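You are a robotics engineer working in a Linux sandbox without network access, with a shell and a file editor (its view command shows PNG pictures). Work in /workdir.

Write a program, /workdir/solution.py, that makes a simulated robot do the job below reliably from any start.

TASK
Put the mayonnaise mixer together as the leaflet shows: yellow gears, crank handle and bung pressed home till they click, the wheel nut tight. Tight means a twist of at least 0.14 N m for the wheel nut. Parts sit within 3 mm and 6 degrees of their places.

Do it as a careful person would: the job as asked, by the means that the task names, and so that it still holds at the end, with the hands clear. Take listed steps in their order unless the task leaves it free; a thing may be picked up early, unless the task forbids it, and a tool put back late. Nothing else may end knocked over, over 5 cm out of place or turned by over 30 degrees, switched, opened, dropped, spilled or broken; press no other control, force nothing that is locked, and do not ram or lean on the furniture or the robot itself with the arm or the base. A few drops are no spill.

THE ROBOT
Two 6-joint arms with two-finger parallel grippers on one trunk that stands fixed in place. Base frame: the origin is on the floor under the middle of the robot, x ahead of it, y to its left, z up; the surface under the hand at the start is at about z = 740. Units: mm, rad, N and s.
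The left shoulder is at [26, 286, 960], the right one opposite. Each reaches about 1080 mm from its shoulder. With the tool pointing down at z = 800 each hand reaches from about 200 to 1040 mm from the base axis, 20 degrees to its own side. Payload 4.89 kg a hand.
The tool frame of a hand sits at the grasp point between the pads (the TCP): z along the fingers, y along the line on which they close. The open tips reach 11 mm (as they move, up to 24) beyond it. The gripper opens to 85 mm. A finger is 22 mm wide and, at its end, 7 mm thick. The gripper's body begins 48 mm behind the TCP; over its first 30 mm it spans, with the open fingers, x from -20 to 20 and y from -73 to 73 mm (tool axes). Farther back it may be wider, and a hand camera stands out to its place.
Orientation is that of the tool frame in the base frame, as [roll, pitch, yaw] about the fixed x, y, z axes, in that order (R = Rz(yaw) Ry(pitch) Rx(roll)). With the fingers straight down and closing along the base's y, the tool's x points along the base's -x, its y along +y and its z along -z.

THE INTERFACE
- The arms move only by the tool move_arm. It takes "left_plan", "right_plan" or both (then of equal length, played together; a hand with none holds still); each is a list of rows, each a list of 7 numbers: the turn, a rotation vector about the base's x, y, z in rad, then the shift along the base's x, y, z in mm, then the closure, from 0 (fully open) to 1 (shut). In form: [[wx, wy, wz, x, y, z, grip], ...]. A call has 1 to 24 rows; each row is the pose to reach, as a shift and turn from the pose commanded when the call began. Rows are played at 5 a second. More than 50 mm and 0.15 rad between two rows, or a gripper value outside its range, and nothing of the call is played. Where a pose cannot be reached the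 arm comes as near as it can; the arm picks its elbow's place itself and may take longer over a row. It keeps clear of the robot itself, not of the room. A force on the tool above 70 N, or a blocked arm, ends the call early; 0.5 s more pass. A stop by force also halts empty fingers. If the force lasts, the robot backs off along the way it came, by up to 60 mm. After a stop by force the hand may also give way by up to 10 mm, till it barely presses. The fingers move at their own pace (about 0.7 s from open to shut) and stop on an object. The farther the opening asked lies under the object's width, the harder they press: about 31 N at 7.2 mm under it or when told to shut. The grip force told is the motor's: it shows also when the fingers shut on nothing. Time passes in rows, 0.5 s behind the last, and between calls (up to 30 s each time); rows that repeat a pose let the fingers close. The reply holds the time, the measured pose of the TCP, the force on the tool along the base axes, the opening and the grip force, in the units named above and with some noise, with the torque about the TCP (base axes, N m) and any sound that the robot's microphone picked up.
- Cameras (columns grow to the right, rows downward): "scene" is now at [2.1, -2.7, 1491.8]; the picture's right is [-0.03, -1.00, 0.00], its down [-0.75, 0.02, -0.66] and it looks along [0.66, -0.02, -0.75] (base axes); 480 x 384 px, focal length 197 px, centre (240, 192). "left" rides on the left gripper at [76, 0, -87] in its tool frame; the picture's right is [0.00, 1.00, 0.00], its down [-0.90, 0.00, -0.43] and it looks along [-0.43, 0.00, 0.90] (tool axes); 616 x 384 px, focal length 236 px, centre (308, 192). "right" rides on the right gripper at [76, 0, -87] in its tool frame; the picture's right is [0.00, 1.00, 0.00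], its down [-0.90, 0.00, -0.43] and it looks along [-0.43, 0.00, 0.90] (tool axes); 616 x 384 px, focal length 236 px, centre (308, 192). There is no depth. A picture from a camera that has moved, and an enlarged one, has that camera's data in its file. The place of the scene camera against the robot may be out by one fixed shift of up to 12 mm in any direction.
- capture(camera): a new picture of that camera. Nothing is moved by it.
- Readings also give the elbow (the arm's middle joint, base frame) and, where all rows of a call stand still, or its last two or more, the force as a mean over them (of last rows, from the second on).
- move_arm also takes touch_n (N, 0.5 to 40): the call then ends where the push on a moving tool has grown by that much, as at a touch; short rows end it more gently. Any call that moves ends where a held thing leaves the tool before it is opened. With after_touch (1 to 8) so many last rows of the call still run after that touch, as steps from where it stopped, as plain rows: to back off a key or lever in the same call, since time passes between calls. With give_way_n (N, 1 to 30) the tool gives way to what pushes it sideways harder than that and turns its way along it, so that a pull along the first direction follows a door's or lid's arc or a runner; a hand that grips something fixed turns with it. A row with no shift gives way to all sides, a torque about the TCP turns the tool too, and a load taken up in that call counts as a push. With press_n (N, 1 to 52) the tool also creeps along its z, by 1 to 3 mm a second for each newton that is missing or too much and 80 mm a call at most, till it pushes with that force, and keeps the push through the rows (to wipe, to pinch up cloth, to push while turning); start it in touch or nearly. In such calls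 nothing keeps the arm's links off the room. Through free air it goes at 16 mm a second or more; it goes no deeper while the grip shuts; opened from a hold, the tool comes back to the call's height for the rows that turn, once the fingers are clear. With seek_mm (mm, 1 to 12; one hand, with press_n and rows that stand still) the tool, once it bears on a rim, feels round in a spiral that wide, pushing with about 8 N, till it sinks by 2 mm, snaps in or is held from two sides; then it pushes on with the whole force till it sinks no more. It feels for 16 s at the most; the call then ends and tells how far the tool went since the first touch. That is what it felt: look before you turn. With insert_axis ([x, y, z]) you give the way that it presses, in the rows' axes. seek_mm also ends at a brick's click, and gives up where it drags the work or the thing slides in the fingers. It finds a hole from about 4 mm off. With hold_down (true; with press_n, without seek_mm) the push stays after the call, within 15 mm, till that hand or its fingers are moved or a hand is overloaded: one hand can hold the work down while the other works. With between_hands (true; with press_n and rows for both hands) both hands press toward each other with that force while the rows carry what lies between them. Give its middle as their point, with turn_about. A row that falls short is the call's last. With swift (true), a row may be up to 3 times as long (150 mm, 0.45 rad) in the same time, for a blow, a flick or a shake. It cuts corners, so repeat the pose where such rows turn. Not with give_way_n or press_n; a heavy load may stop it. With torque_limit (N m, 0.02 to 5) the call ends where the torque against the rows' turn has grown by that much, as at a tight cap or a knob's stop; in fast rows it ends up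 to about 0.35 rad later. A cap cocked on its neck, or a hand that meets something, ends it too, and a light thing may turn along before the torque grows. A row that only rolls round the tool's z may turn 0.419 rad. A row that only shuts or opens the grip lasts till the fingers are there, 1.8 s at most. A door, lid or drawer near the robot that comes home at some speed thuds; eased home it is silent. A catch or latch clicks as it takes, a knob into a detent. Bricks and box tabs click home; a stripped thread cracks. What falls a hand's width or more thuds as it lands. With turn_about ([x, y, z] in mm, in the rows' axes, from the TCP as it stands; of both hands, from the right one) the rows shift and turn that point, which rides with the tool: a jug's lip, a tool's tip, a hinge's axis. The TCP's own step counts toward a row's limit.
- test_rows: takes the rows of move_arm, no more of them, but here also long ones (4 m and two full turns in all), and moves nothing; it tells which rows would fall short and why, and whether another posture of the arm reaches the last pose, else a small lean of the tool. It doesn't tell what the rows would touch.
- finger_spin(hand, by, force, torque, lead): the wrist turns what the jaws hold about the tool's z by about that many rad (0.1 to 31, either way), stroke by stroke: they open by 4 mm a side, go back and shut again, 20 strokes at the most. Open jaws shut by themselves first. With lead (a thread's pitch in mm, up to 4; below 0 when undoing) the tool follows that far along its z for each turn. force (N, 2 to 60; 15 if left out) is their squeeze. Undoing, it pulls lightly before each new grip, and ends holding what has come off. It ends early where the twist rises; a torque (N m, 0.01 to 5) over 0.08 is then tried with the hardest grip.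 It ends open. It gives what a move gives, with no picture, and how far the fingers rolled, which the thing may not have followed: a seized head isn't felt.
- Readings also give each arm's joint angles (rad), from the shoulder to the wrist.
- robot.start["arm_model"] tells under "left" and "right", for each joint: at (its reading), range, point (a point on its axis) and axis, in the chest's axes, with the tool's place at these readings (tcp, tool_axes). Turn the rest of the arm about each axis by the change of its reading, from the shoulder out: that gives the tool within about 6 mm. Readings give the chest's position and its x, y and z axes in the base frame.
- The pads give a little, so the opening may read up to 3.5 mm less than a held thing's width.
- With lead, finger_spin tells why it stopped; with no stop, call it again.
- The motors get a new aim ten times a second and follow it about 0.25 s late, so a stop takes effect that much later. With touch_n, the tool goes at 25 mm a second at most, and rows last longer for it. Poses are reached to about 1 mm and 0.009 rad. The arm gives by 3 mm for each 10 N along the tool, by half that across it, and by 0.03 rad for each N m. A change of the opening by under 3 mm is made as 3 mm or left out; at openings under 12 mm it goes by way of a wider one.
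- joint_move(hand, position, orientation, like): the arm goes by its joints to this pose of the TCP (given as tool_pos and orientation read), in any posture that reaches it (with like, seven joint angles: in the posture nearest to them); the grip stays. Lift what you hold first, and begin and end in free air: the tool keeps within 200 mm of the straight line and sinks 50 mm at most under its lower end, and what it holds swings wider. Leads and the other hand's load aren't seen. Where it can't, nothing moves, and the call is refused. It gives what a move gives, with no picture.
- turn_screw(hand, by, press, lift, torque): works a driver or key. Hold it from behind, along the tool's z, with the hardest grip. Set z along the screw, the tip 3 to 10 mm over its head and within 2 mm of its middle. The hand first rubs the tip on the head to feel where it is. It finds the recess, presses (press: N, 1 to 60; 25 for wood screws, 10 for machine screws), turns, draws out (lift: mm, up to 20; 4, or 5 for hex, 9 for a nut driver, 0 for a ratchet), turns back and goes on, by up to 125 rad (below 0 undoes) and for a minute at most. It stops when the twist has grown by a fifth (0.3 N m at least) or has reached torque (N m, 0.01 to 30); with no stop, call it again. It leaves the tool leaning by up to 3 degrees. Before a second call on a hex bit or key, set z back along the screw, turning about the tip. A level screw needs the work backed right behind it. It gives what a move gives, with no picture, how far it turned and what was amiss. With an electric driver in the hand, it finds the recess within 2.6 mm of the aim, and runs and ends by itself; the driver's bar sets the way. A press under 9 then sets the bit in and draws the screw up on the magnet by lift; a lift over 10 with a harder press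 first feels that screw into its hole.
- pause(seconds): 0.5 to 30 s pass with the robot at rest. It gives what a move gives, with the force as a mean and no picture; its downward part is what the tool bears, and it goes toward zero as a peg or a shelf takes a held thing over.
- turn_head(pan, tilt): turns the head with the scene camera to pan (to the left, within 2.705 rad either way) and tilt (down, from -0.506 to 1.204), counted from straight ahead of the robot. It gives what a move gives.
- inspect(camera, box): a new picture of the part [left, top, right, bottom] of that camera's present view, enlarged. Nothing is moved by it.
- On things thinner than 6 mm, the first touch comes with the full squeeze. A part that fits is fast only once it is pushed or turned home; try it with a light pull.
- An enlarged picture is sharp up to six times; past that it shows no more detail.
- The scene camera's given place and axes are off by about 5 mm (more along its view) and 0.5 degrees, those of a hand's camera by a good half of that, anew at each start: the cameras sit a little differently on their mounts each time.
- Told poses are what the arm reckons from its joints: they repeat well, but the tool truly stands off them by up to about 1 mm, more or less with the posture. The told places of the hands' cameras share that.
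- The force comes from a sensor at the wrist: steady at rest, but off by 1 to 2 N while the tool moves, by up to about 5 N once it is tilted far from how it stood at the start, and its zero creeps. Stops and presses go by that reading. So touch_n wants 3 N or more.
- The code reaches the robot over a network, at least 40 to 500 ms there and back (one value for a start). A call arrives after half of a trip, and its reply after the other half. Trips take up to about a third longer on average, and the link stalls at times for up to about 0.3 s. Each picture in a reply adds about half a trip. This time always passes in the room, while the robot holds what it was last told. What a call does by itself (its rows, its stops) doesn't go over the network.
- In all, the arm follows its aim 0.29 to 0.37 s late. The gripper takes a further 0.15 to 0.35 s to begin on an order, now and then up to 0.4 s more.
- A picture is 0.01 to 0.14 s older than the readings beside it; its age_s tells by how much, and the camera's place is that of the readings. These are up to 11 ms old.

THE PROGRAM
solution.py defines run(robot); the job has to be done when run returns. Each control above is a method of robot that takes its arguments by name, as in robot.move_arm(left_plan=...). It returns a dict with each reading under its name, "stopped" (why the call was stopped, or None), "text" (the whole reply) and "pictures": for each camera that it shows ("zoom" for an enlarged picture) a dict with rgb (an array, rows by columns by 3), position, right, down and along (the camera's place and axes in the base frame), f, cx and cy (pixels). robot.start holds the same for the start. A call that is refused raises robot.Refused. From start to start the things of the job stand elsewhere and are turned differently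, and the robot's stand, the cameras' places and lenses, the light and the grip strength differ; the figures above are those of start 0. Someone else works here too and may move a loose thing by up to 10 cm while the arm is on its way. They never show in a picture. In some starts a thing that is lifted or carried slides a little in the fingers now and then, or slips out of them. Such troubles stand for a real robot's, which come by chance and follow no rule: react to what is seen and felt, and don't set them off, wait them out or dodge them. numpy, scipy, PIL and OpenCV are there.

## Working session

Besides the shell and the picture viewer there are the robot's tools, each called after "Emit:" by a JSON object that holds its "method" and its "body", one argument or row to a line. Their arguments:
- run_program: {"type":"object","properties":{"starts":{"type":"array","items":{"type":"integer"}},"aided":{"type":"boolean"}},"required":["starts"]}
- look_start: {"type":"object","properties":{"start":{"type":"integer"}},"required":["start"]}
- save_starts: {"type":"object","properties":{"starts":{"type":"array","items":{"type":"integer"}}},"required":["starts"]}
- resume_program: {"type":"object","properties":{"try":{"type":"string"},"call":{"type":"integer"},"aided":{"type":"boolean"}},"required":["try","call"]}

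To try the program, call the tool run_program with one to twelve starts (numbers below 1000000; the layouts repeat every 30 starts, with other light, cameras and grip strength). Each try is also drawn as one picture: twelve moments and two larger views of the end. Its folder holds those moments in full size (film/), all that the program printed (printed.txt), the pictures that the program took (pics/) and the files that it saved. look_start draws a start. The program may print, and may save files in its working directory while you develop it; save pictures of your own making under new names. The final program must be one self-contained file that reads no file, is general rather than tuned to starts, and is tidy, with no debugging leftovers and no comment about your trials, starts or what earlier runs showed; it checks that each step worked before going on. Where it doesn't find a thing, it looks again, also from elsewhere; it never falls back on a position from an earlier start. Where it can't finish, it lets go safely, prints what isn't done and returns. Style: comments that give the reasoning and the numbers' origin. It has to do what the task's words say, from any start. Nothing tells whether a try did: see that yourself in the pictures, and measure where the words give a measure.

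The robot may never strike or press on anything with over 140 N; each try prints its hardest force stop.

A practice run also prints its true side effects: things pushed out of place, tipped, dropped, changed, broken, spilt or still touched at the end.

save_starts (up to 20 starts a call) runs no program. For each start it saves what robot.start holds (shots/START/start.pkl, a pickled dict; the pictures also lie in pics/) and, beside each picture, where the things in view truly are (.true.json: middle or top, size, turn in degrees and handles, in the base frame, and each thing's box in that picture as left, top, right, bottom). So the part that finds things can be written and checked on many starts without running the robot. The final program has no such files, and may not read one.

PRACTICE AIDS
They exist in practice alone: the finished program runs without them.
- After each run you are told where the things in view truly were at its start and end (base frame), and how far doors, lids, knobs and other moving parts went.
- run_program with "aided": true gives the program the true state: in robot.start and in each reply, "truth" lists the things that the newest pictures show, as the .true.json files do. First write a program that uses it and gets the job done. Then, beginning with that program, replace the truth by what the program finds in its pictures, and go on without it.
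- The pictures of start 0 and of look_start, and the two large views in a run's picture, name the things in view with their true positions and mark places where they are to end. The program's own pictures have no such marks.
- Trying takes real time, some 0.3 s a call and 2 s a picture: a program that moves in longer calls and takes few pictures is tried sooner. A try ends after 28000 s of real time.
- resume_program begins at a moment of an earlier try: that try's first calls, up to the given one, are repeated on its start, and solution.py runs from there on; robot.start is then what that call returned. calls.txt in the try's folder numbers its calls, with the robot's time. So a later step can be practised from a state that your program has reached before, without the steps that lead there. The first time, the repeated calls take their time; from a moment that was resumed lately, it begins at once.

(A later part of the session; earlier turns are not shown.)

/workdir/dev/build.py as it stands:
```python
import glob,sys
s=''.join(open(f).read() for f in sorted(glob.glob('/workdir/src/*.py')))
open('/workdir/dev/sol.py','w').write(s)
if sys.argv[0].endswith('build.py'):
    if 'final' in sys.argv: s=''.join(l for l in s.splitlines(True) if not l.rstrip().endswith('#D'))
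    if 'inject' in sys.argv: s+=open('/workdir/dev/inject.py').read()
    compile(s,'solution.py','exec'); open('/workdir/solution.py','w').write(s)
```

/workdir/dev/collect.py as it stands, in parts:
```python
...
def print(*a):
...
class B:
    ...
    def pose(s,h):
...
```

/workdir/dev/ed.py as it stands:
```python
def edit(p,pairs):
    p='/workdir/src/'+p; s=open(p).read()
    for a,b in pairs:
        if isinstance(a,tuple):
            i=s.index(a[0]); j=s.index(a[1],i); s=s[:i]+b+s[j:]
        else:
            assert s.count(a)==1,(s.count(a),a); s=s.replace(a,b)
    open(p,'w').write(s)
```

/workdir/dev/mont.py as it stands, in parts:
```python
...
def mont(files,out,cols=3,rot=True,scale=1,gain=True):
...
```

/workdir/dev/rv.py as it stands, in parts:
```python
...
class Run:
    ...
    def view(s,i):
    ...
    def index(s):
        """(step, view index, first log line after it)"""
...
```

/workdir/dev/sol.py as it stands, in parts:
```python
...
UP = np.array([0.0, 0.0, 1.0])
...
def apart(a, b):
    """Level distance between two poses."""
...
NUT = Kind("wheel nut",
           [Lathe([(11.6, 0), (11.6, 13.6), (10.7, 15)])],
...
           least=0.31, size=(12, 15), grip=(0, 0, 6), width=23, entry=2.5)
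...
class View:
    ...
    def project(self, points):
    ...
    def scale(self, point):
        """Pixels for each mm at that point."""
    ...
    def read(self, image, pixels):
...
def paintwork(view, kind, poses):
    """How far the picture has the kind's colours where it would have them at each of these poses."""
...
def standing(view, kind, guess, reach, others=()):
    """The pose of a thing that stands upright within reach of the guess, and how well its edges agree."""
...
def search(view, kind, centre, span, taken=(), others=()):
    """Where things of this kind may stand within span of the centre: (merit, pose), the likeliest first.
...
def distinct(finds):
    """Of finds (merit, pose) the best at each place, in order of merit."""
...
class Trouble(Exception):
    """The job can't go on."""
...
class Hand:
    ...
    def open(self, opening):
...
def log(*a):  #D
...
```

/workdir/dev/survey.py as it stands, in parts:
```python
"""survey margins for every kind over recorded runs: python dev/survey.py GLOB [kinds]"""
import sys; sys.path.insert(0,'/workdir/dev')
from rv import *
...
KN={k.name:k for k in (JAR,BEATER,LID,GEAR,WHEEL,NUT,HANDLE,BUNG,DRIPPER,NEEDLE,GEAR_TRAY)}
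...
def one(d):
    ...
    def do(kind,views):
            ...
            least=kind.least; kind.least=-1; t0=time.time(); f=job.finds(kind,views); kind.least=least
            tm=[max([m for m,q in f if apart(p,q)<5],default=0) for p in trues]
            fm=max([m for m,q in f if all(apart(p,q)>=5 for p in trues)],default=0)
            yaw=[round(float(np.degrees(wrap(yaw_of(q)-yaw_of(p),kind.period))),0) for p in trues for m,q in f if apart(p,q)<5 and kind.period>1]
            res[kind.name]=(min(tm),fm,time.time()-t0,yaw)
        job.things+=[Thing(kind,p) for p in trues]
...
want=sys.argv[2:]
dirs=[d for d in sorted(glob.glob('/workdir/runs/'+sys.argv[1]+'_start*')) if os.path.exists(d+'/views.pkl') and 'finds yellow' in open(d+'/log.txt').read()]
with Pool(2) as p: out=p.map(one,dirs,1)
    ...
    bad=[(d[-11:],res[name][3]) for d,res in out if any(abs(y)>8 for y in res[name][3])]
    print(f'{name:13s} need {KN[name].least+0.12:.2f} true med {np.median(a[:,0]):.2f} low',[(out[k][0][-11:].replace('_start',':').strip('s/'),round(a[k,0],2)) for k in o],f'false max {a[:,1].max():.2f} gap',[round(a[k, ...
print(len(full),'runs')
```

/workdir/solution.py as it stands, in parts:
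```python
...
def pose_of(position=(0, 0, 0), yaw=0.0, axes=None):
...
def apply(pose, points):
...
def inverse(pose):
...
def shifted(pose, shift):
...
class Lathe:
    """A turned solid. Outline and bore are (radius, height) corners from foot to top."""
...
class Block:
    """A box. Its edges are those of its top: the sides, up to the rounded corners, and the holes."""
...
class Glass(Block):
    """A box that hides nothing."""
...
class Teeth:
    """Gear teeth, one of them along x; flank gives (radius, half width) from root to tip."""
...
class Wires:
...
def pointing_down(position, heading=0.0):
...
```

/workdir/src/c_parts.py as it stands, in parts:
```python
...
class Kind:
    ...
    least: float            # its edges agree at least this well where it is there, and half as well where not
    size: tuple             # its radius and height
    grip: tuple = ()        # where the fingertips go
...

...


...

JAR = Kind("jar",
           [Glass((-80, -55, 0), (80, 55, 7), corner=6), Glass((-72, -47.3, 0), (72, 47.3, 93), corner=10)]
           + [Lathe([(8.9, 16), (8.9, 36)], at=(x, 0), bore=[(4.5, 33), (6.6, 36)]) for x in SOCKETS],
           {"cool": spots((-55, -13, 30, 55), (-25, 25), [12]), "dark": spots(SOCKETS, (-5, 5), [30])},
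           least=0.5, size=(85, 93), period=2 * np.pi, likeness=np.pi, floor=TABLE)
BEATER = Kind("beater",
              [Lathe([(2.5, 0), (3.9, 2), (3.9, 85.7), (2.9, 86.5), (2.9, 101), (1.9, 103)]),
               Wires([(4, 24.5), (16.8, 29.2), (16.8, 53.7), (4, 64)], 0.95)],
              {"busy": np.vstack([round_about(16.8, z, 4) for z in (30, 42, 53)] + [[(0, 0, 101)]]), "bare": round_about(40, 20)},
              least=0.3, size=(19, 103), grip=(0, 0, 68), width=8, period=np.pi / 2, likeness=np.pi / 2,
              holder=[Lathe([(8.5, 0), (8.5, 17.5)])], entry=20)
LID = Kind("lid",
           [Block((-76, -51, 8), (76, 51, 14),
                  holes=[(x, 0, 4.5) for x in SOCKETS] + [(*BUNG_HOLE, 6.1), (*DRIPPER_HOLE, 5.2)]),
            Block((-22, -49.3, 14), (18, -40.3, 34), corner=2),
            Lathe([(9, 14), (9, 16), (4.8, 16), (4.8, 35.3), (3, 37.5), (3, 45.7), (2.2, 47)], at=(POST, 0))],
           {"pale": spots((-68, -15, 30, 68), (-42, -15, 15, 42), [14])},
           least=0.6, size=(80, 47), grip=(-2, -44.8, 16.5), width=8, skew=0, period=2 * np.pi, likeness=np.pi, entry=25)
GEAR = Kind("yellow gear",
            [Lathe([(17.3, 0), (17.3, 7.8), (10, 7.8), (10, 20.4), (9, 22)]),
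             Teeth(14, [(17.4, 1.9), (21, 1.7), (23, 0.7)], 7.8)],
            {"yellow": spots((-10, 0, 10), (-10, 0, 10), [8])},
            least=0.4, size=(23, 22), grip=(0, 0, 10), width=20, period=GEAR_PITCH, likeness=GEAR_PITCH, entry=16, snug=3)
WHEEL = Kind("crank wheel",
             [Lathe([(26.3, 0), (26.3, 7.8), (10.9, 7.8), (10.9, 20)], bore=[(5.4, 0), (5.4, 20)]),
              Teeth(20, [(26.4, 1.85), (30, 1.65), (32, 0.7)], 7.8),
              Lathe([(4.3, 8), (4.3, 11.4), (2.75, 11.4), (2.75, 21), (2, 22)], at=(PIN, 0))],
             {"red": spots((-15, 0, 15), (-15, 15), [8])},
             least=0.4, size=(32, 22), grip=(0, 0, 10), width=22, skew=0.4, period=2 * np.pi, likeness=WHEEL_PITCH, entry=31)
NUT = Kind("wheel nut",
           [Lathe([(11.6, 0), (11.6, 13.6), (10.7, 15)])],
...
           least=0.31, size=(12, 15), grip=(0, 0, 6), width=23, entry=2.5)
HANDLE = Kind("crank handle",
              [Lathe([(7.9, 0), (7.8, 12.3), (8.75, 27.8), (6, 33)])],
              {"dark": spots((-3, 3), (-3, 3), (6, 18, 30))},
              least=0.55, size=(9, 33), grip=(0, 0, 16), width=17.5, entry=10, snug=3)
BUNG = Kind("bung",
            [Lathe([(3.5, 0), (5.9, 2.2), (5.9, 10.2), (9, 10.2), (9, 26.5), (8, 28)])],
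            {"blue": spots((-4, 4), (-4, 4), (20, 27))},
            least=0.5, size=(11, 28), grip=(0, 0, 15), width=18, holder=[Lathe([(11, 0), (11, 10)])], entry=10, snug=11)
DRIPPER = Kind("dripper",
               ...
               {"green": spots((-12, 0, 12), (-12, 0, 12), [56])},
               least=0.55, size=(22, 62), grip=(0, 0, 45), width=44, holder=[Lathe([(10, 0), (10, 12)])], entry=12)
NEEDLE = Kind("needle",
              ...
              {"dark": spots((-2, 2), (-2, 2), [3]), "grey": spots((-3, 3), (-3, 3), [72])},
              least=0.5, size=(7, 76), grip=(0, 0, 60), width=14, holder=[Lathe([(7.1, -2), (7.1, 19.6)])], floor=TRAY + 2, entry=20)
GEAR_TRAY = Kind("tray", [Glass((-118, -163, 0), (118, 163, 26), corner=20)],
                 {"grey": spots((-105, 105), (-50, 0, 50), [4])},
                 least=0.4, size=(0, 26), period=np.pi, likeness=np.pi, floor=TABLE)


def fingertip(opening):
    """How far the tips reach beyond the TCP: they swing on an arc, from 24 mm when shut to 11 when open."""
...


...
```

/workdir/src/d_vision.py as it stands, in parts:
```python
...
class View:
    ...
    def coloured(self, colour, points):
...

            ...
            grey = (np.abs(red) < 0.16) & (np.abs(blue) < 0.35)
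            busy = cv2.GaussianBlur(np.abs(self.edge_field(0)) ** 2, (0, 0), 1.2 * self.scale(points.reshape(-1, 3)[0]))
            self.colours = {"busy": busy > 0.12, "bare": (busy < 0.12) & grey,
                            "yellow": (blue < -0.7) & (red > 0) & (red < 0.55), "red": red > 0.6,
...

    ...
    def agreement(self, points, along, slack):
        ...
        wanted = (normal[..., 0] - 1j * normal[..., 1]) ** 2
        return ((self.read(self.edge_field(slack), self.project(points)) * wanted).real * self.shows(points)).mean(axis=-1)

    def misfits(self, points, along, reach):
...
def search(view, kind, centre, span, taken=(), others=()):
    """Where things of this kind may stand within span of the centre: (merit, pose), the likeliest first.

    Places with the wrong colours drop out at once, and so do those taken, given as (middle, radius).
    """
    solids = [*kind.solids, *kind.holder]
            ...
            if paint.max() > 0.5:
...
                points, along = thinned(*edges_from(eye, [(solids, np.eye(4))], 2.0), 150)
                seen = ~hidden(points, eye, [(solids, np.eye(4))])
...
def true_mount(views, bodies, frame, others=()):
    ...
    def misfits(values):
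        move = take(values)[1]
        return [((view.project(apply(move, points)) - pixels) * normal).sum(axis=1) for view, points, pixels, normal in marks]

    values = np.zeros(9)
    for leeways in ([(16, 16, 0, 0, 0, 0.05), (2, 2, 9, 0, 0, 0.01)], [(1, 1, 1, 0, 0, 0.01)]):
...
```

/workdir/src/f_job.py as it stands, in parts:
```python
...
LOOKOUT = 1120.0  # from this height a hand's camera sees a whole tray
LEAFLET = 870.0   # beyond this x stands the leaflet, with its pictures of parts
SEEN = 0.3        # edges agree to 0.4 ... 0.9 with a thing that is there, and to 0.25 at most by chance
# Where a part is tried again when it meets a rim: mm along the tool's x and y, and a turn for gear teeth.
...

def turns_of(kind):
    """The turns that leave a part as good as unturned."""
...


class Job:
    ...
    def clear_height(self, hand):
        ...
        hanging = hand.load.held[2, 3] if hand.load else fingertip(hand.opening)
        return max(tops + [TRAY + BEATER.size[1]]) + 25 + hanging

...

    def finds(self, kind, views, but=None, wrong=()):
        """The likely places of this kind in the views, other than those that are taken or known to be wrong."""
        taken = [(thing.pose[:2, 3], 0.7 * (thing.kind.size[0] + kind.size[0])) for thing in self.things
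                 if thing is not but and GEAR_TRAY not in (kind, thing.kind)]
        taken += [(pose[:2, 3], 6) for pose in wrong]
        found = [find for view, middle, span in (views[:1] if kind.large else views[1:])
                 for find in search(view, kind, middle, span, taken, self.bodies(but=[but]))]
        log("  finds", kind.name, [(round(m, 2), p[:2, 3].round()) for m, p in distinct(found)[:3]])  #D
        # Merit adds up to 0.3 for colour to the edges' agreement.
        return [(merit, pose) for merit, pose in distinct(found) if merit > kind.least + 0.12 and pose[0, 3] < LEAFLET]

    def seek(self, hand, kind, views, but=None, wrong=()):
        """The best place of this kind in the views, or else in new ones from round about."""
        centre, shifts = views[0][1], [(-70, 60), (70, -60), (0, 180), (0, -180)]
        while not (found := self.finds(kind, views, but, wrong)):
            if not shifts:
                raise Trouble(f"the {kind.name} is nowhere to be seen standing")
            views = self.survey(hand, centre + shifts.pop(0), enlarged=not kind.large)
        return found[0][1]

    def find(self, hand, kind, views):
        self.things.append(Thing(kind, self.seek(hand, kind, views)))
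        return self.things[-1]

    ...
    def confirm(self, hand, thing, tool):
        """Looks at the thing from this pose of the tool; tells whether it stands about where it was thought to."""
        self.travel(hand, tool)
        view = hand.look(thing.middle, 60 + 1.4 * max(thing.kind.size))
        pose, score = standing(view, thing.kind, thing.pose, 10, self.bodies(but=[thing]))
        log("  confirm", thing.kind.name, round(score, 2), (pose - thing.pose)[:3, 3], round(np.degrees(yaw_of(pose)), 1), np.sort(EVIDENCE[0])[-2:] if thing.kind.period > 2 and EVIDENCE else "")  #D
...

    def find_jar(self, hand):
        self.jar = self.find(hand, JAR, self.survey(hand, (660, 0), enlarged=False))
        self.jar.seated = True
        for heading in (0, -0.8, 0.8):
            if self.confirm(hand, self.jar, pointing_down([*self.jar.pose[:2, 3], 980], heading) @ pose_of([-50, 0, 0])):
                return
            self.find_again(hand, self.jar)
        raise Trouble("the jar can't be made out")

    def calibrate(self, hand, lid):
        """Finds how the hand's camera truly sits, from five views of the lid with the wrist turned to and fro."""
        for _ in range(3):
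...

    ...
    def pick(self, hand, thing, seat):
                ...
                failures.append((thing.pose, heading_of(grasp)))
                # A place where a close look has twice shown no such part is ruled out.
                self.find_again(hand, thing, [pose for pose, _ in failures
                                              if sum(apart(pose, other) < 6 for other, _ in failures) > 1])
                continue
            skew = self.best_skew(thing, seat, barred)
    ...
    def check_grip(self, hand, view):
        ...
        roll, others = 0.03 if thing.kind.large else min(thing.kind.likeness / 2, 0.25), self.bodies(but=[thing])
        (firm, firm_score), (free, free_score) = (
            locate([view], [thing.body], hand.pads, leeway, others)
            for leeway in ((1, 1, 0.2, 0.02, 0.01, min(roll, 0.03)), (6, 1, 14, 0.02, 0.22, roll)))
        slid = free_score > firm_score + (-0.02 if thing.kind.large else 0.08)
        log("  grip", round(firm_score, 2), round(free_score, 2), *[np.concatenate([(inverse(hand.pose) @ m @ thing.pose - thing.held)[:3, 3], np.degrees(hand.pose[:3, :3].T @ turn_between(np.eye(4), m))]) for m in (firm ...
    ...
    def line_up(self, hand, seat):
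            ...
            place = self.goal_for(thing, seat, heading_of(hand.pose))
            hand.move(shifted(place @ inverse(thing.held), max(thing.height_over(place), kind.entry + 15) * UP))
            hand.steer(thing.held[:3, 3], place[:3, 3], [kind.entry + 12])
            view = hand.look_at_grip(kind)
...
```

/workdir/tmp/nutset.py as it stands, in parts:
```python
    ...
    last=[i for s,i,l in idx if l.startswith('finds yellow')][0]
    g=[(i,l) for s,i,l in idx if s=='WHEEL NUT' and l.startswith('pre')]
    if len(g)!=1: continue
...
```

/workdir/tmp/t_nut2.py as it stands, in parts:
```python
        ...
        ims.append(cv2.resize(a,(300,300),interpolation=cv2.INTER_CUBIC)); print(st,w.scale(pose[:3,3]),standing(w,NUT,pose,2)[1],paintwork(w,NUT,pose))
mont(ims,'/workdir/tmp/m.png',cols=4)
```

```bash
cd /workdir && python - <<'E'
import sys; sys.path.insert(0,'dev')
from ed import edit
edit('f_job.py',[
("LEAFLET = 870.0   # beyond this x stands the leaflet, with its pictures of parts\n",""),
(("    def finds(self, kind, views","    def find(self, hand"),'''    def finds(self, kind, views, but=None, wrong=()):
        """The likely places of this kind in the views, other than those that are taken or known to be wrong."""
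        taken = [(thing.pose[:2, 3], 0.7 * (thing.kind.size[0] + kind.size[0])) for thing in self.things
                 if thing is not but and GEAR_TRAY not in (kind, thing.kind)]
        taken += [(pose[:2, 3], 8) for pose in wrong]
        found = [find for view, middle, span in (views[:1] if kind.large else views[1:])
                 for find in search(view, kind, middle, span, taken, self.bodies(but=[but]))]
        log("  finds", kind.name, [(round(m, 2), p[:2, 3].round()) for m, p in distinct(found)[:3]])  #D
        return [(merit, pose) for merit, pose in distinct(found) if merit > kind.least + 0.12]

    def seek(self, hand, kind, views, but=None, wrong=()):
        """The best place of this kind in the views and, while that is doubtful, in new ones from round about."""
        centre, found = views[0][1], self.finds(kind, views, but, wrong)
        for shift in ((70, -60), (-70, 60), (0, 180), (0, -180)):
            if found and found[0][0] > kind.sure:
                break
            views = self.survey(hand, centre + shift, enlarged=not kind.large)
            found = distinct(found + self.finds(kind, views, but, wrong))
        if not found:
            raise Trouble(f"the {kind.name} is nowhere to be seen standing")
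        return found[0][1]

'''),
("+ 25 + hanging","+ 35 + hanging"),
("(6, 1, 14, 0.02, 0.22, roll)","(6, 1, max(14, thing.kind.size[1] / 4.5), 0.02, 0.22, roll)"),
])
edit('c_parts.py',[
("    size: tuple             # its radius","    sure: float             # a find from afar with this merit is no look-alike\n    size: tuple             # its radius"),
("least=0.5, size=(85","least=0.45, sure=0.85, size=(85"),
("least=0.3, size=(19","least=0.3, sure=0.53, size=(19"),
("least=0.6, size=(80","least=0.55, sure=0.85, size=(80"),
("least=0.4, size=(23","least=0.4, sure=0.65, size=(23"),
("least=0.4, size=(32","least=0.4, sure=0.6, size=(32"),
("least=0.31, size=(12","least=0.31, sure=0.52, size=(12"),
("least=0.55, size=(9","least=0.55, sure=0.88, size=(9"),
("least=0.5, size=(11","least=0.5, sure=0.75, size=(11"),
("least=0.55, size=(22","least=0.55, sure=0.75, size=(22"),
("least=0.5, size=(7","least=0.45, sure=0.81, size=(7"),
("least=0.4, size=(0","least=0.4, sure=0.6, size=(0"),
])
s=open('dev/survey.py').read()
s=s.replace("apart(p,q)<5","apart(p,q)<10").replace("apart(p,q)>=5","apart(p,q)>=10").replace("need {KN[name].least+0.12:.2f}","sure {KN[name].sure:.2f}")
s=s.replace("fm=max([m for m,q in f if all(apart(p,q)>=10 for p in trues)],default=0)","fm,fq=max([(m,tuple(q[:2,3].round())) for m,q in f if all(apart(p,q)>=10 for p in trues)],default=(0,0))").replace("time.time()-t0,yaw)","time.time()-t0,yaw,fq)")
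s=s.replace("f'false max {a[:,1].max():.2f} gap'","'false',[(out[k][0][-11:].replace('_start',':').strip('s/'),round(a[k,1],2),out[k][1][name][4]) for k in np.argsort(-a[:,1])[:3]],'gap'")
open('dev/survey.py','w').write(s)
E
python dev/build.py; (python dev/survey.py '01[456]' > tmp/survey2.txt 2>&1 &); sleep 570; cat tmp/survey2.txt
```

```text
(no output)
```

```bash
cd /workdir && for f in src/[a-f]*.py; do awk -v f=$f 'length>120 && !/#D$/ {print f":"NR": "length}' $f; done; sleep 120; cat tmp/survey2.txt | sed 's/np.float64//g'
```

```text
src/c_parts.py:55: 130
src/c_parts.py:64: 133
src/c_parts.py:69: 133
src/c_parts.py:75: 135
src/c_parts.py:87: 131
src/c_parts.py:92: 126
src/c_parts.py:97: 145
src/d_vision.py:100: 123
src/d_vision.py:265: 122
src/d_vision.py:303: 126
src/f_job.py:206: 121
src/f_job.py:342: 130
jar           sure 0.85 true med 1.01 low [('016:73', 0.9), ('016:92', 0.9), ('016:93', 0.96)] false [('015:64', 0.93, (602.0, 27.0)), ('014:12', 0.9, (720.0, 24.0)), ('014:11', 0.89, (719.0, 47.0))] gap [0.12, 0.12] t 3.4 [] 0 36
beater        sure 0.53 true med 0.64 low [('016:69', 0.56), ('015:63', 0.58), ('015:42', 0.58)] false [('015:63', 0.47, (760.0, 250.0)), ('016:90', 0.45, (673.0, 389.0)), ('014:37', 0.43, (604.0, 417.0))] gap [0.11, 0.16] t 7.3 [] 0 36
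lid           sure 0.85 true med 1.08 low [('015:41', 1.02), ('014:11', 1.04), ('014:31', 1.05)] false [('015:41', 0.67, (748.0, 304.0)), ('016:90', 0.67, (720.0, 293.0)), ('016:93', 0.67, (756.0, 296.0))] gap [0.35, 0.38] t 13.3 [] 0 36
yellow gear   sure 0.65 true med 0.99 low [('016:73', 0.91), ('015:65', 0.95), ('015:40', 0.95)] false [('016:67', 0.36, (836.0, -141.0)), ('016:93', 0.35, (874.0, -161.0)), ('015:63', 0.34, (875.0, -181.0))] gap [0.65, 0.65] t 1.7 [] 0 36
crank wheel   sure 0.60 true med 0.95 low [('014:38', 0.83), ('016:68', 0.9), ('015:44', 0.9)] false [('015:61', 0.38, (692.0, -298.0)), ('014:33', 0.35, (661.0, -289.0)), ('016:93', 0.35, (647.0, -289.0))] gap [0.57, 0.59] t 4.4 [('014_start38', [90.0])] 1 36
wheel nut     sure 0.52 true med 0.60 low [('016:90', 0.51), ('015:42', 0.51), ('014:11', 0.52)] false [('016:67', 0.92, (710.0, -357.0)), ('014:37', 0.91, (710.0, -356.0)), ('016:69', 0.63, (628.0, -328.0))] gap [-0.35, -0.32] t 1.4 [] 0 36
crank handle  sure 0.88 true med 1.08 low [('015:40', 1.03), ('016:90', 1.05), ('016:68', 1.05)] false [('016:73', 0.69, (806.0, -369.0)), ('014:33', 0.66, (748.0, -336.0)), ('016:69', 0.66, (618.0, -312.0))] gap [0.41, 0.42] t 0.8 [] 0 36
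bung          sure 0.75 true med 1.13 low [('014:11', 0.0), ('015:41', 0.0), ('016:90', 1.09)] false [('015:41', 0.52, (818.0, -459.0)), ('014:32', 0.32, (749.0, -101.0)), ('014:35', 0.3, (719.0, -94.0))] gap [-0.52, 0.0] t 0.3 [] 0 34
dripper       sure 0.75 true med 1.15 low [('016:90', 1.08), ('015:41', 1.09), ('015:63', 1.11)] false [('016:73', 0.39, (818.0, -281.0)), ('015:66', 0.36, (744.0, -220.0)), ('015:43', 0.34, (818.0, -281.0))] gap [0.74, 0.78] t 0.5 [] 0 36
needle        sure 0.81 true med 1.04 low [('015:66', 0.87), ('016:69', 0.96), ('016:68', 0.97)] false [('014:38', 0.74, (584.0, -265.0)), ('016:68', 0.68, (582.0, -263.0)), ('016:67', 0.59, (599.0, -365.0))] gap [0.28, 0.29] t 1.1 [] 0 36
36 runs
```

```bash
cd /workdir && grep -h -E 'wheel nut' runs/016_start*/log.txt | grep -E 'finds|confirm' | sed 's/array//g' | cut -c1-130
```

```text
  finds wheel nut [(0.53, ([ 696., -363.])), (0.35, ([ 850., -347.])), (0.3, ([ 856., -426.]))]
  confirm wheel nut 0.4 [-0.33  0.4   0.  ] 0.0 
  finds wheel nut [(0.55, ([ 602., -296.])), (0.44, ([ 868., -185.])), (0.41, ([ 755., -286.]))]
  confirm wheel nut 0.42 [-0.73 -5.99 -0.  ] 0.0 
  finds wheel nut [(0.71, ([ 591., -201.])), (0.42, ([ 726., -169.])), (0.37, ([ 711., -137.]))]
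  confirm wheel nut 0.5 [-0.87 -0.53  0.  ] 0.0 
  finds wheel nut [(0.8, ([ 619., -310.])), (0.64, ([ 628., -328.])), (0.46, ([ 538., -252.]))]
  confirm wheel nut 0.63 [-0.6  -0.75  0.  ] -0.0 
  finds wheel nut [(0.7, ([ 606., -264.])), (0.44, ([ 753., -192.])), (0.43, ([ 743., -239.]))]
  confirm wheel nut 0.49 [-0.1   0.33 -0.  ] 0.0 
  finds wheel nut [(0.59, ([ 719., -408.])), (0.42, ([ 574., -477.])), (0.36, ([ 826., -439.]))]
  confirm wheel nut 0.4 [ 0.02 -1.23 -0.  ] -0.0 
  finds wheel nut [(0.82, ([ 687., -311.])), (0.4, ([ 794., -345.])), (0.4, ([ 843., -292.]))]
  confirm wheel nut 0.49 [-0.08 -0.13  0.  ] -0.0 
  finds wheel nut [(0.63, ([ 703., -384.])), (0.37, ([ 857., -386.])), (0.3, ([ 798., -273.]))]
  confirm wheel nut 0.52 [-0.2  -0.11  0.  ] 0.0 
  finds wheel nut [(0.57, ([ 599., -281.])), (0.44, ([ 733., -243.])), (0.41, ([ 860., -176.]))]
  confirm wheel nut 0.49 [ 1.67 -3.45 -0.  ] -0.0 
  confirm wheel nut 0.47 [ 0.22 -0.61  0.  ] 0.0 
  finds wheel nut [(0.49, ([ 646., -357.])), (0.37, ([ 789., -325.])), (0.37, ([ 646., -438.]))]
  confirm wheel nut 0.38 [ 0.59 -1.82 -0.  ] 0.0 
  finds wheel nut [(0.6, ([ 636., -304.])), (0.37, ([ 781., -286.])), (0.31, ([ 721., -176.]))]
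  confirm wheel nut 0.46 [-0.03 -0.37  0.  ] 0.0 
  finds wheel nut [(0.58, ([ 645., -353.])), (0.38, ([ 793., -348.])), (0.32, ([ 753., -386.]))]
  confirm wheel nut 0.4 [-0.18 -0.63 -0.  ] 0.0 
```

```bash
cd /workdir && cat > tmp/t_nut5.py <<'E'
import sys; sys.path.insert(0,'/workdir/dev')
from rv import *
ims=[]
for st in (90,61,71,93):
    r=Run(f'/workdir/runs/016_start{st}'); idx=r.index()
    last=[i for s,i,l in idx if l.startswith('finds yellow')][0]
    pre=[i for s,i,l in idx if s=='WHEEL NUT' and l.startswith('pre')][-1]
    pose=[p for n,p,s in r.meta[pre+1]['things'] if n=='wheel nut'][0]
    vs=[r.view(last-5+k) for k in range(6)]
    v=min(vs,key=lambda v:np.linalg.norm(v.project(pose[:3,3])-[308,192]))
    for w,z in ((v,3),(r.view(pre-1),1.7)):
        c=w.project(pose[:3,3]+7*UP); h=int(150/z)
        a=w.rgb*min(3,235/np.percentile(w.rgb,99)); a=cv2.getRectSubPix(a.clip(0,255).astype('uint8'),(2*h,2*h),tuple(map(float,c)))
        ims.append(cv2.resize(a,(300,300),interpolation=cv2.INTER_CUBIC)); print(st,round(w.scale(pose[:3,3]),2),round(standing(w,NUT,pose,2)[1],2),paintwork(w,NUT,pose),w.rgb.mean().round())
mont(ims,'/workdir/tmp/m.png',cols=4)
E
python tmp/t_nut5.py
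```

```text
90 2.18 0.22 0.8125 94.0
90 4.64 0.37 0.75 93.0
61 2.08 0.29 0.8125 79.0
61 4.59 0.4 0.9166666666666666 92.0
71 2.04 0.36 0.8125 136.0
71 4.62 0.39 0.9166666666666666 148.0
93 2.17 0.34 0.75 129.0
93 4.63 0.4 0.9166666666666666 125.0
```

View /workdir/tmp/m.png

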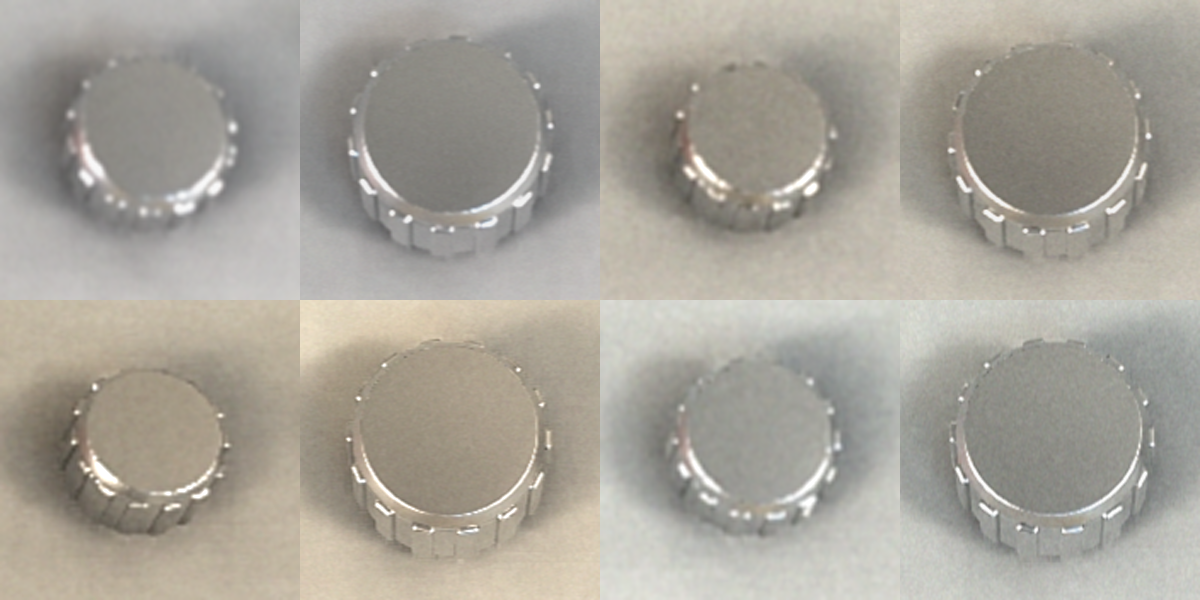

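```bash
cd /workdir && python - <<'E'
import sys; sys.path.insert(0,'dev')
from ed import edit
edit('f_job.py',[
("""        self.travel(hand, tool)
        view = hand.look(thing.middle, 60""","""        self.travel(hand, tool)
        hand.move(tool)
        view = hand.look(thing.middle, 60"""),
(("    def find_jar(self, hand):","    def calibrate("),'''    def find_jar(self, hand):
        jar = self.jar = self.find(hand, JAR, self.survey(hand, (660, 0), enlarged=False))
        jar.seated, wrong = True, []
        for heading in (0, -0.8, 0.8, 0):
            if self.confirm(hand, jar, pointing_down([*jar.pose[:2, 3], 980], heading) @ pose_of([-50, 0, 0])):
                return
            wrong.append(jar.pose)
            self.find_again(hand, jar, ruled_out(wrong))
        raise Trouble("the jar can't be made out")

'''),
("""                # A place where a close look has twice shown no such part is ruled out.
                self.find_again(hand, thing, [pose for pose, _ in failures
                                              if sum(apart(pose, other) < 6 for other, _ in failures) > 1])
""","""                self.find_again(hand, thing, ruled_out([pose for pose, _ in failures]))
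"""),
('''def turns_of(kind):''','''def ruled_out(failures):
    """Of the places where a close look has shown no such thing, those where it has done so twice."""
    return [pose for pose in failures if sum(apart(pose, other) < 8 for other in failures) > 1]


def turns_of(kind):'''),
("""            hand.move(shifted(place @ inverse(thing.held), max(thing.height_over(place), kind.entry + 15) * UP))
""","""            hand.move(shifted(place @ inverse(thing.held), max(thing.height_over(place), kind.entry + 15) * UP))
"""),
("""        (firm, firm_score), (free, free_score) = (
            locate([view], [thing.body], hand.pads, leeway, others)
            for leeway in ((1, 1, 0.2, 0.02, 0.01, min(roll, 0.03)), (6, 1, max(14, thing.kind.size[1] / 4.5), 0.02, 0.22, roll)))
""","""        slide = max(14, thing.kind.size[1] / 4.5)
        firm, firm_score = locate([view], [thing.body], hand.pads, (1, 1, 0.2, 0.02, 0.01, min(roll, 0.03)), others)
        free, free_score = locate([view], [thing.body], hand.pads, (6, 1, slide, 0.02, 0.22, roll), others)
"""),
])
edit('d_vision.py',[
("""        return ((self.read(self.edge_field(slack), self.project(points)) * wanted).real * self.shows(points)).mean(axis=-1)
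""","""        found = self.read(self.edge_field(slack), self.project(points))
        return ((found * wanted).real * self.shows(points)).mean(axis=-1)
"""),
("""                poses, paint, eye = poses[paint > 0.5], paint[paint > 0.5], apply(inverse(pose_of(middle, yaw)), view.eye)
""","""                poses, paint = poses[paint > 0.5], paint[paint > 0.5]
                eye = apply(inverse(pose_of(middle, yaw)), view.eye)
"""),
("""        return [((view.project(apply(move, points)) - pixels) * normal).sum(axis=1) for view, points, pixels, normal in marks]
""","""        return [((view.project(apply(move, points)) - pixels) * normal).sum(axis=1)
                for view, points, pixels, normal in marks]
"""),
("""            busy = cv2.GaussianBlur(np.abs(self.edge_field(0)) ** 2, (0, 0), 1.2 * self.scale(points.reshape(-1, 3)[0]))
""","""            blur = 1.2 * self.scale(points.reshape(-1, 3)[0])
            busy = cv2.GaussianBlur(np.abs(self.edge_field(0)) ** 2, (0, 0), blur)
"""),
('''    """Where things of this kind may stand within span of the centre: (merit, pose), the likeliest first.

    Places''','''    """Where things of this kind may stand within span of the centre: (merit, pose), the likeliest first.

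    The merit is the edges' agreement and up to 0.3 more for the colours.
    Places'''),
])
edit('c_parts.py',[(('JAR = Kind("jar",','def fingertip('),'''JAR = Kind(
    "jar",
    [Glass((-80, -55, 0), (80, 55, 7), corner=6), Glass((-72, -47.3, 0), (72, 47.3, 93), corner=10)]
    + [Lathe([(8.9, 16), (8.9, 36)], at=(x, 0), bore=[(4.5, 33), (6.6, 36)]) for x in SOCKETS],
    {"cool": spots((-55, -13, 30, 55), (-25, 25), [12]), "dark": spots(SOCKETS, (-5, 5), [30])},
    least=0.45, sure=0.85, size=(85, 93), period=2 * np.pi, likeness=np.pi, floor=TABLE)
BEATER = Kind(
    "beater",
    [Lathe([(2.5, 0), (3.9, 2), (3.9, 85.7), (2.9, 86.5), (2.9, 101), (1.9, 103)]),
     Wires([(4, 24.5), (16.8, 29.2), (16.8, 53.7), (4, 64)], 0.95)],
    {"busy": np.vstack([round_about(16.8, z, 4) for z in (30, 42, 53)] + [[(0, 0, 101)]]), "bare": round_about(40, 20)},
    least=0.3, sure=0.53, size=(19, 103), grip=(0, 0, 68), width=8, period=np.pi / 2, likeness=np.pi / 2,
    holder=[Lathe([(8.5, 0), (8.5, 17.5)])], entry=20)
LID = Kind(
    "lid",
    [Block((-76, -51, 8), (76, 51, 14),
           holes=[(x, 0, 4.5) for x in SOCKETS] + [(*BUNG_HOLE, 6.1), (*DRIPPER_HOLE, 5.2)]),
     Block((-22, -49.3, 14), (18, -40.3, 34), corner=2),
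     Lathe([(9, 14), (9, 16), (4.8, 16), (4.8, 35.3), (3, 37.5), (3, 45.7), (2.2, 47)], at=(POST, 0))],
    {"pale": spots((-68, -15, 30, 68), (-42, -15, 15, 42), [14])},
    least=0.55, sure=0.85, size=(80, 47), grip=(-2, -44.8, 16.5), width=8, skew=0, period=2 * np.pi, likeness=np.pi,
    entry=25)
GEAR = Kind(
    "yellow gear",
    [Lathe([(17.3, 0), (17.3, 7.8), (10, 7.8), (10, 20.4), (9, 22)]),
     Teeth(14, [(17.4, 1.9), (21, 1.7), (23, 0.7)], 7.8)],
    {"yellow": spots((-10, 0, 10), (-10, 0, 10), [8])},
    least=0.4, sure=0.65, size=(23, 22), grip=(0, 0, 10), width=20, period=GEAR_PITCH, likeness=GEAR_PITCH,
    entry=16, snug=3)
WHEEL = Kind(
    "crank wheel",
    [Lathe([(26.3, 0), (26.3, 7.8), (10.9, 7.8), (10.9, 20)], bore=[(5.4, 0), (5.4, 20)]),
     Teeth(20, [(26.4, 1.85), (30, 1.65), (32, 0.7)], 7.8),
     Lathe([(4.3, 8), (4.3, 11.4), (2.75, 11.4), (2.75, 21), (2, 22)], at=(PIN, 0))],
    {"red": spots((-15, 0, 15), (-15, 15), [8])},
    least=0.4, sure=0.6, size=(32, 22), grip=(0, 0, 10), width=22, skew=0.4, period=2 * np.pi, likeness=WHEEL_PITCH,
    entry=31)
NUT = Kind(
    "wheel nut",
    [Lathe([(11.6, 0), (11.6, 13.6), (10.7, 15)])],
    {"busy": round_about(11.3, 13), "bare": np.vstack([round_about(23, 7), round_about(4, 15, 4)])},
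    least=0.31, sure=0.52, size=(12, 15), grip=(0, 0, 6), width=23, entry=2.5)
HANDLE = Kind(
    "crank handle",
    [Lathe([(7.9, 0), (7.8, 12.3), (8.75, 27.8), (6, 33)])],
    {"dark": spots((-3, 3), (-3, 3), (6, 18, 30))},
    least=0.55, sure=0.88, size=(9, 33), grip=(0, 0, 16), width=17.5, entry=10, snug=3)
BUNG = Kind(
    "bung",
    [Lathe([(3.5, 0), (5.9, 2.2), (5.9, 10.2), (9, 10.2), (9, 26.5), (8, 28)])],
    {"blue": spots((-4, 4), (-4, 4), (20, 27))},
    least=0.5, sure=0.75, size=(11, 28), grip=(0, 0, 15), width=18,
    holder=[Lathe([(11, 0), (11, 10)])], entry=10, snug=11)
DRIPPER = Kind(
    "dripper",
    [Lathe([(3, 0), (4.8, 1.4), (4.8, 12), (9, 12), (9, 28), (22, 44.4), (22, 62)],
           bore=[(3, 28), (19, 44), (19, 62)])],
    {"green": spots((-12, 0, 12), (-12, 0, 12), [56])},
    least=0.55, sure=0.75, size=(22, 62), grip=(0, 0, 45), width=44, holder=[Lathe([(10, 0), (10, 12)])], entry=12)
NEEDLE = Kind(
    "needle",
    [Lathe([(1, 0), (2.1, 1.8), (2.1, 19.8), (5.1, 19.8), (5.1, 22.8), (2.1, 22.8), (2.1, 61.3), (7, 61.3),
            (7, 74.4), (6, 76)])],
    {"dark": spots((-2, 2), (-2, 2), [3]), "grey": spots((-3, 3), (-3, 3), [72])},
    least=0.45, sure=0.81, size=(7, 76), grip=(0, 0, 60), width=14,
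    holder=[Lathe([(7.1, -2), (7.1, 19.6)])], floor=TRAY + 2, entry=20)
GEAR_TRAY = Kind(  # it counts only for its rim, which the fingers keep clear of
    "tray",
    [Glass((-118, -163, 0), (118, 163, 26), corner=20)],
    {"grey": spots((-105, 105), (-50, 0, 50), [4])},
    least=0.4, sure=0.6, size=(0, 26), period=np.pi, likeness=np.pi, floor=TABLE)


''')])
E
for f in src/[a-f]*.py; do awk -v f=$f 'length>120 && !/#D$/ {print f":"NR": "$0}' $f; done; python dev/build.py; python -m pyflakes solution.py 2>&1 | head
```

```text
python3.13: No module named pyflakes
```

```bash
cd /workdir && python - <<'E'
import sys; sys.path.insert(0,'dev')
from ed import edit
edit('f_job.py',[
("SEEN = 0.3 ","LEAFLET = 850.0   # beyond this x the leaflet may stand, so no doubtful find there is followed up\nSEEN = 0.3 "),
("""        return [(merit, pose) for merit, pose in distinct(found) if merit > kind.least + 0.12]
""","""        return [(merit, pose) for merit, pose in distinct(found)
                if merit > (kind.least + 0.12 if pose[0, 3] < LEAFLET else kind.sure)]
""")])
E
python dev/build.py
```

```text
(no output)
```

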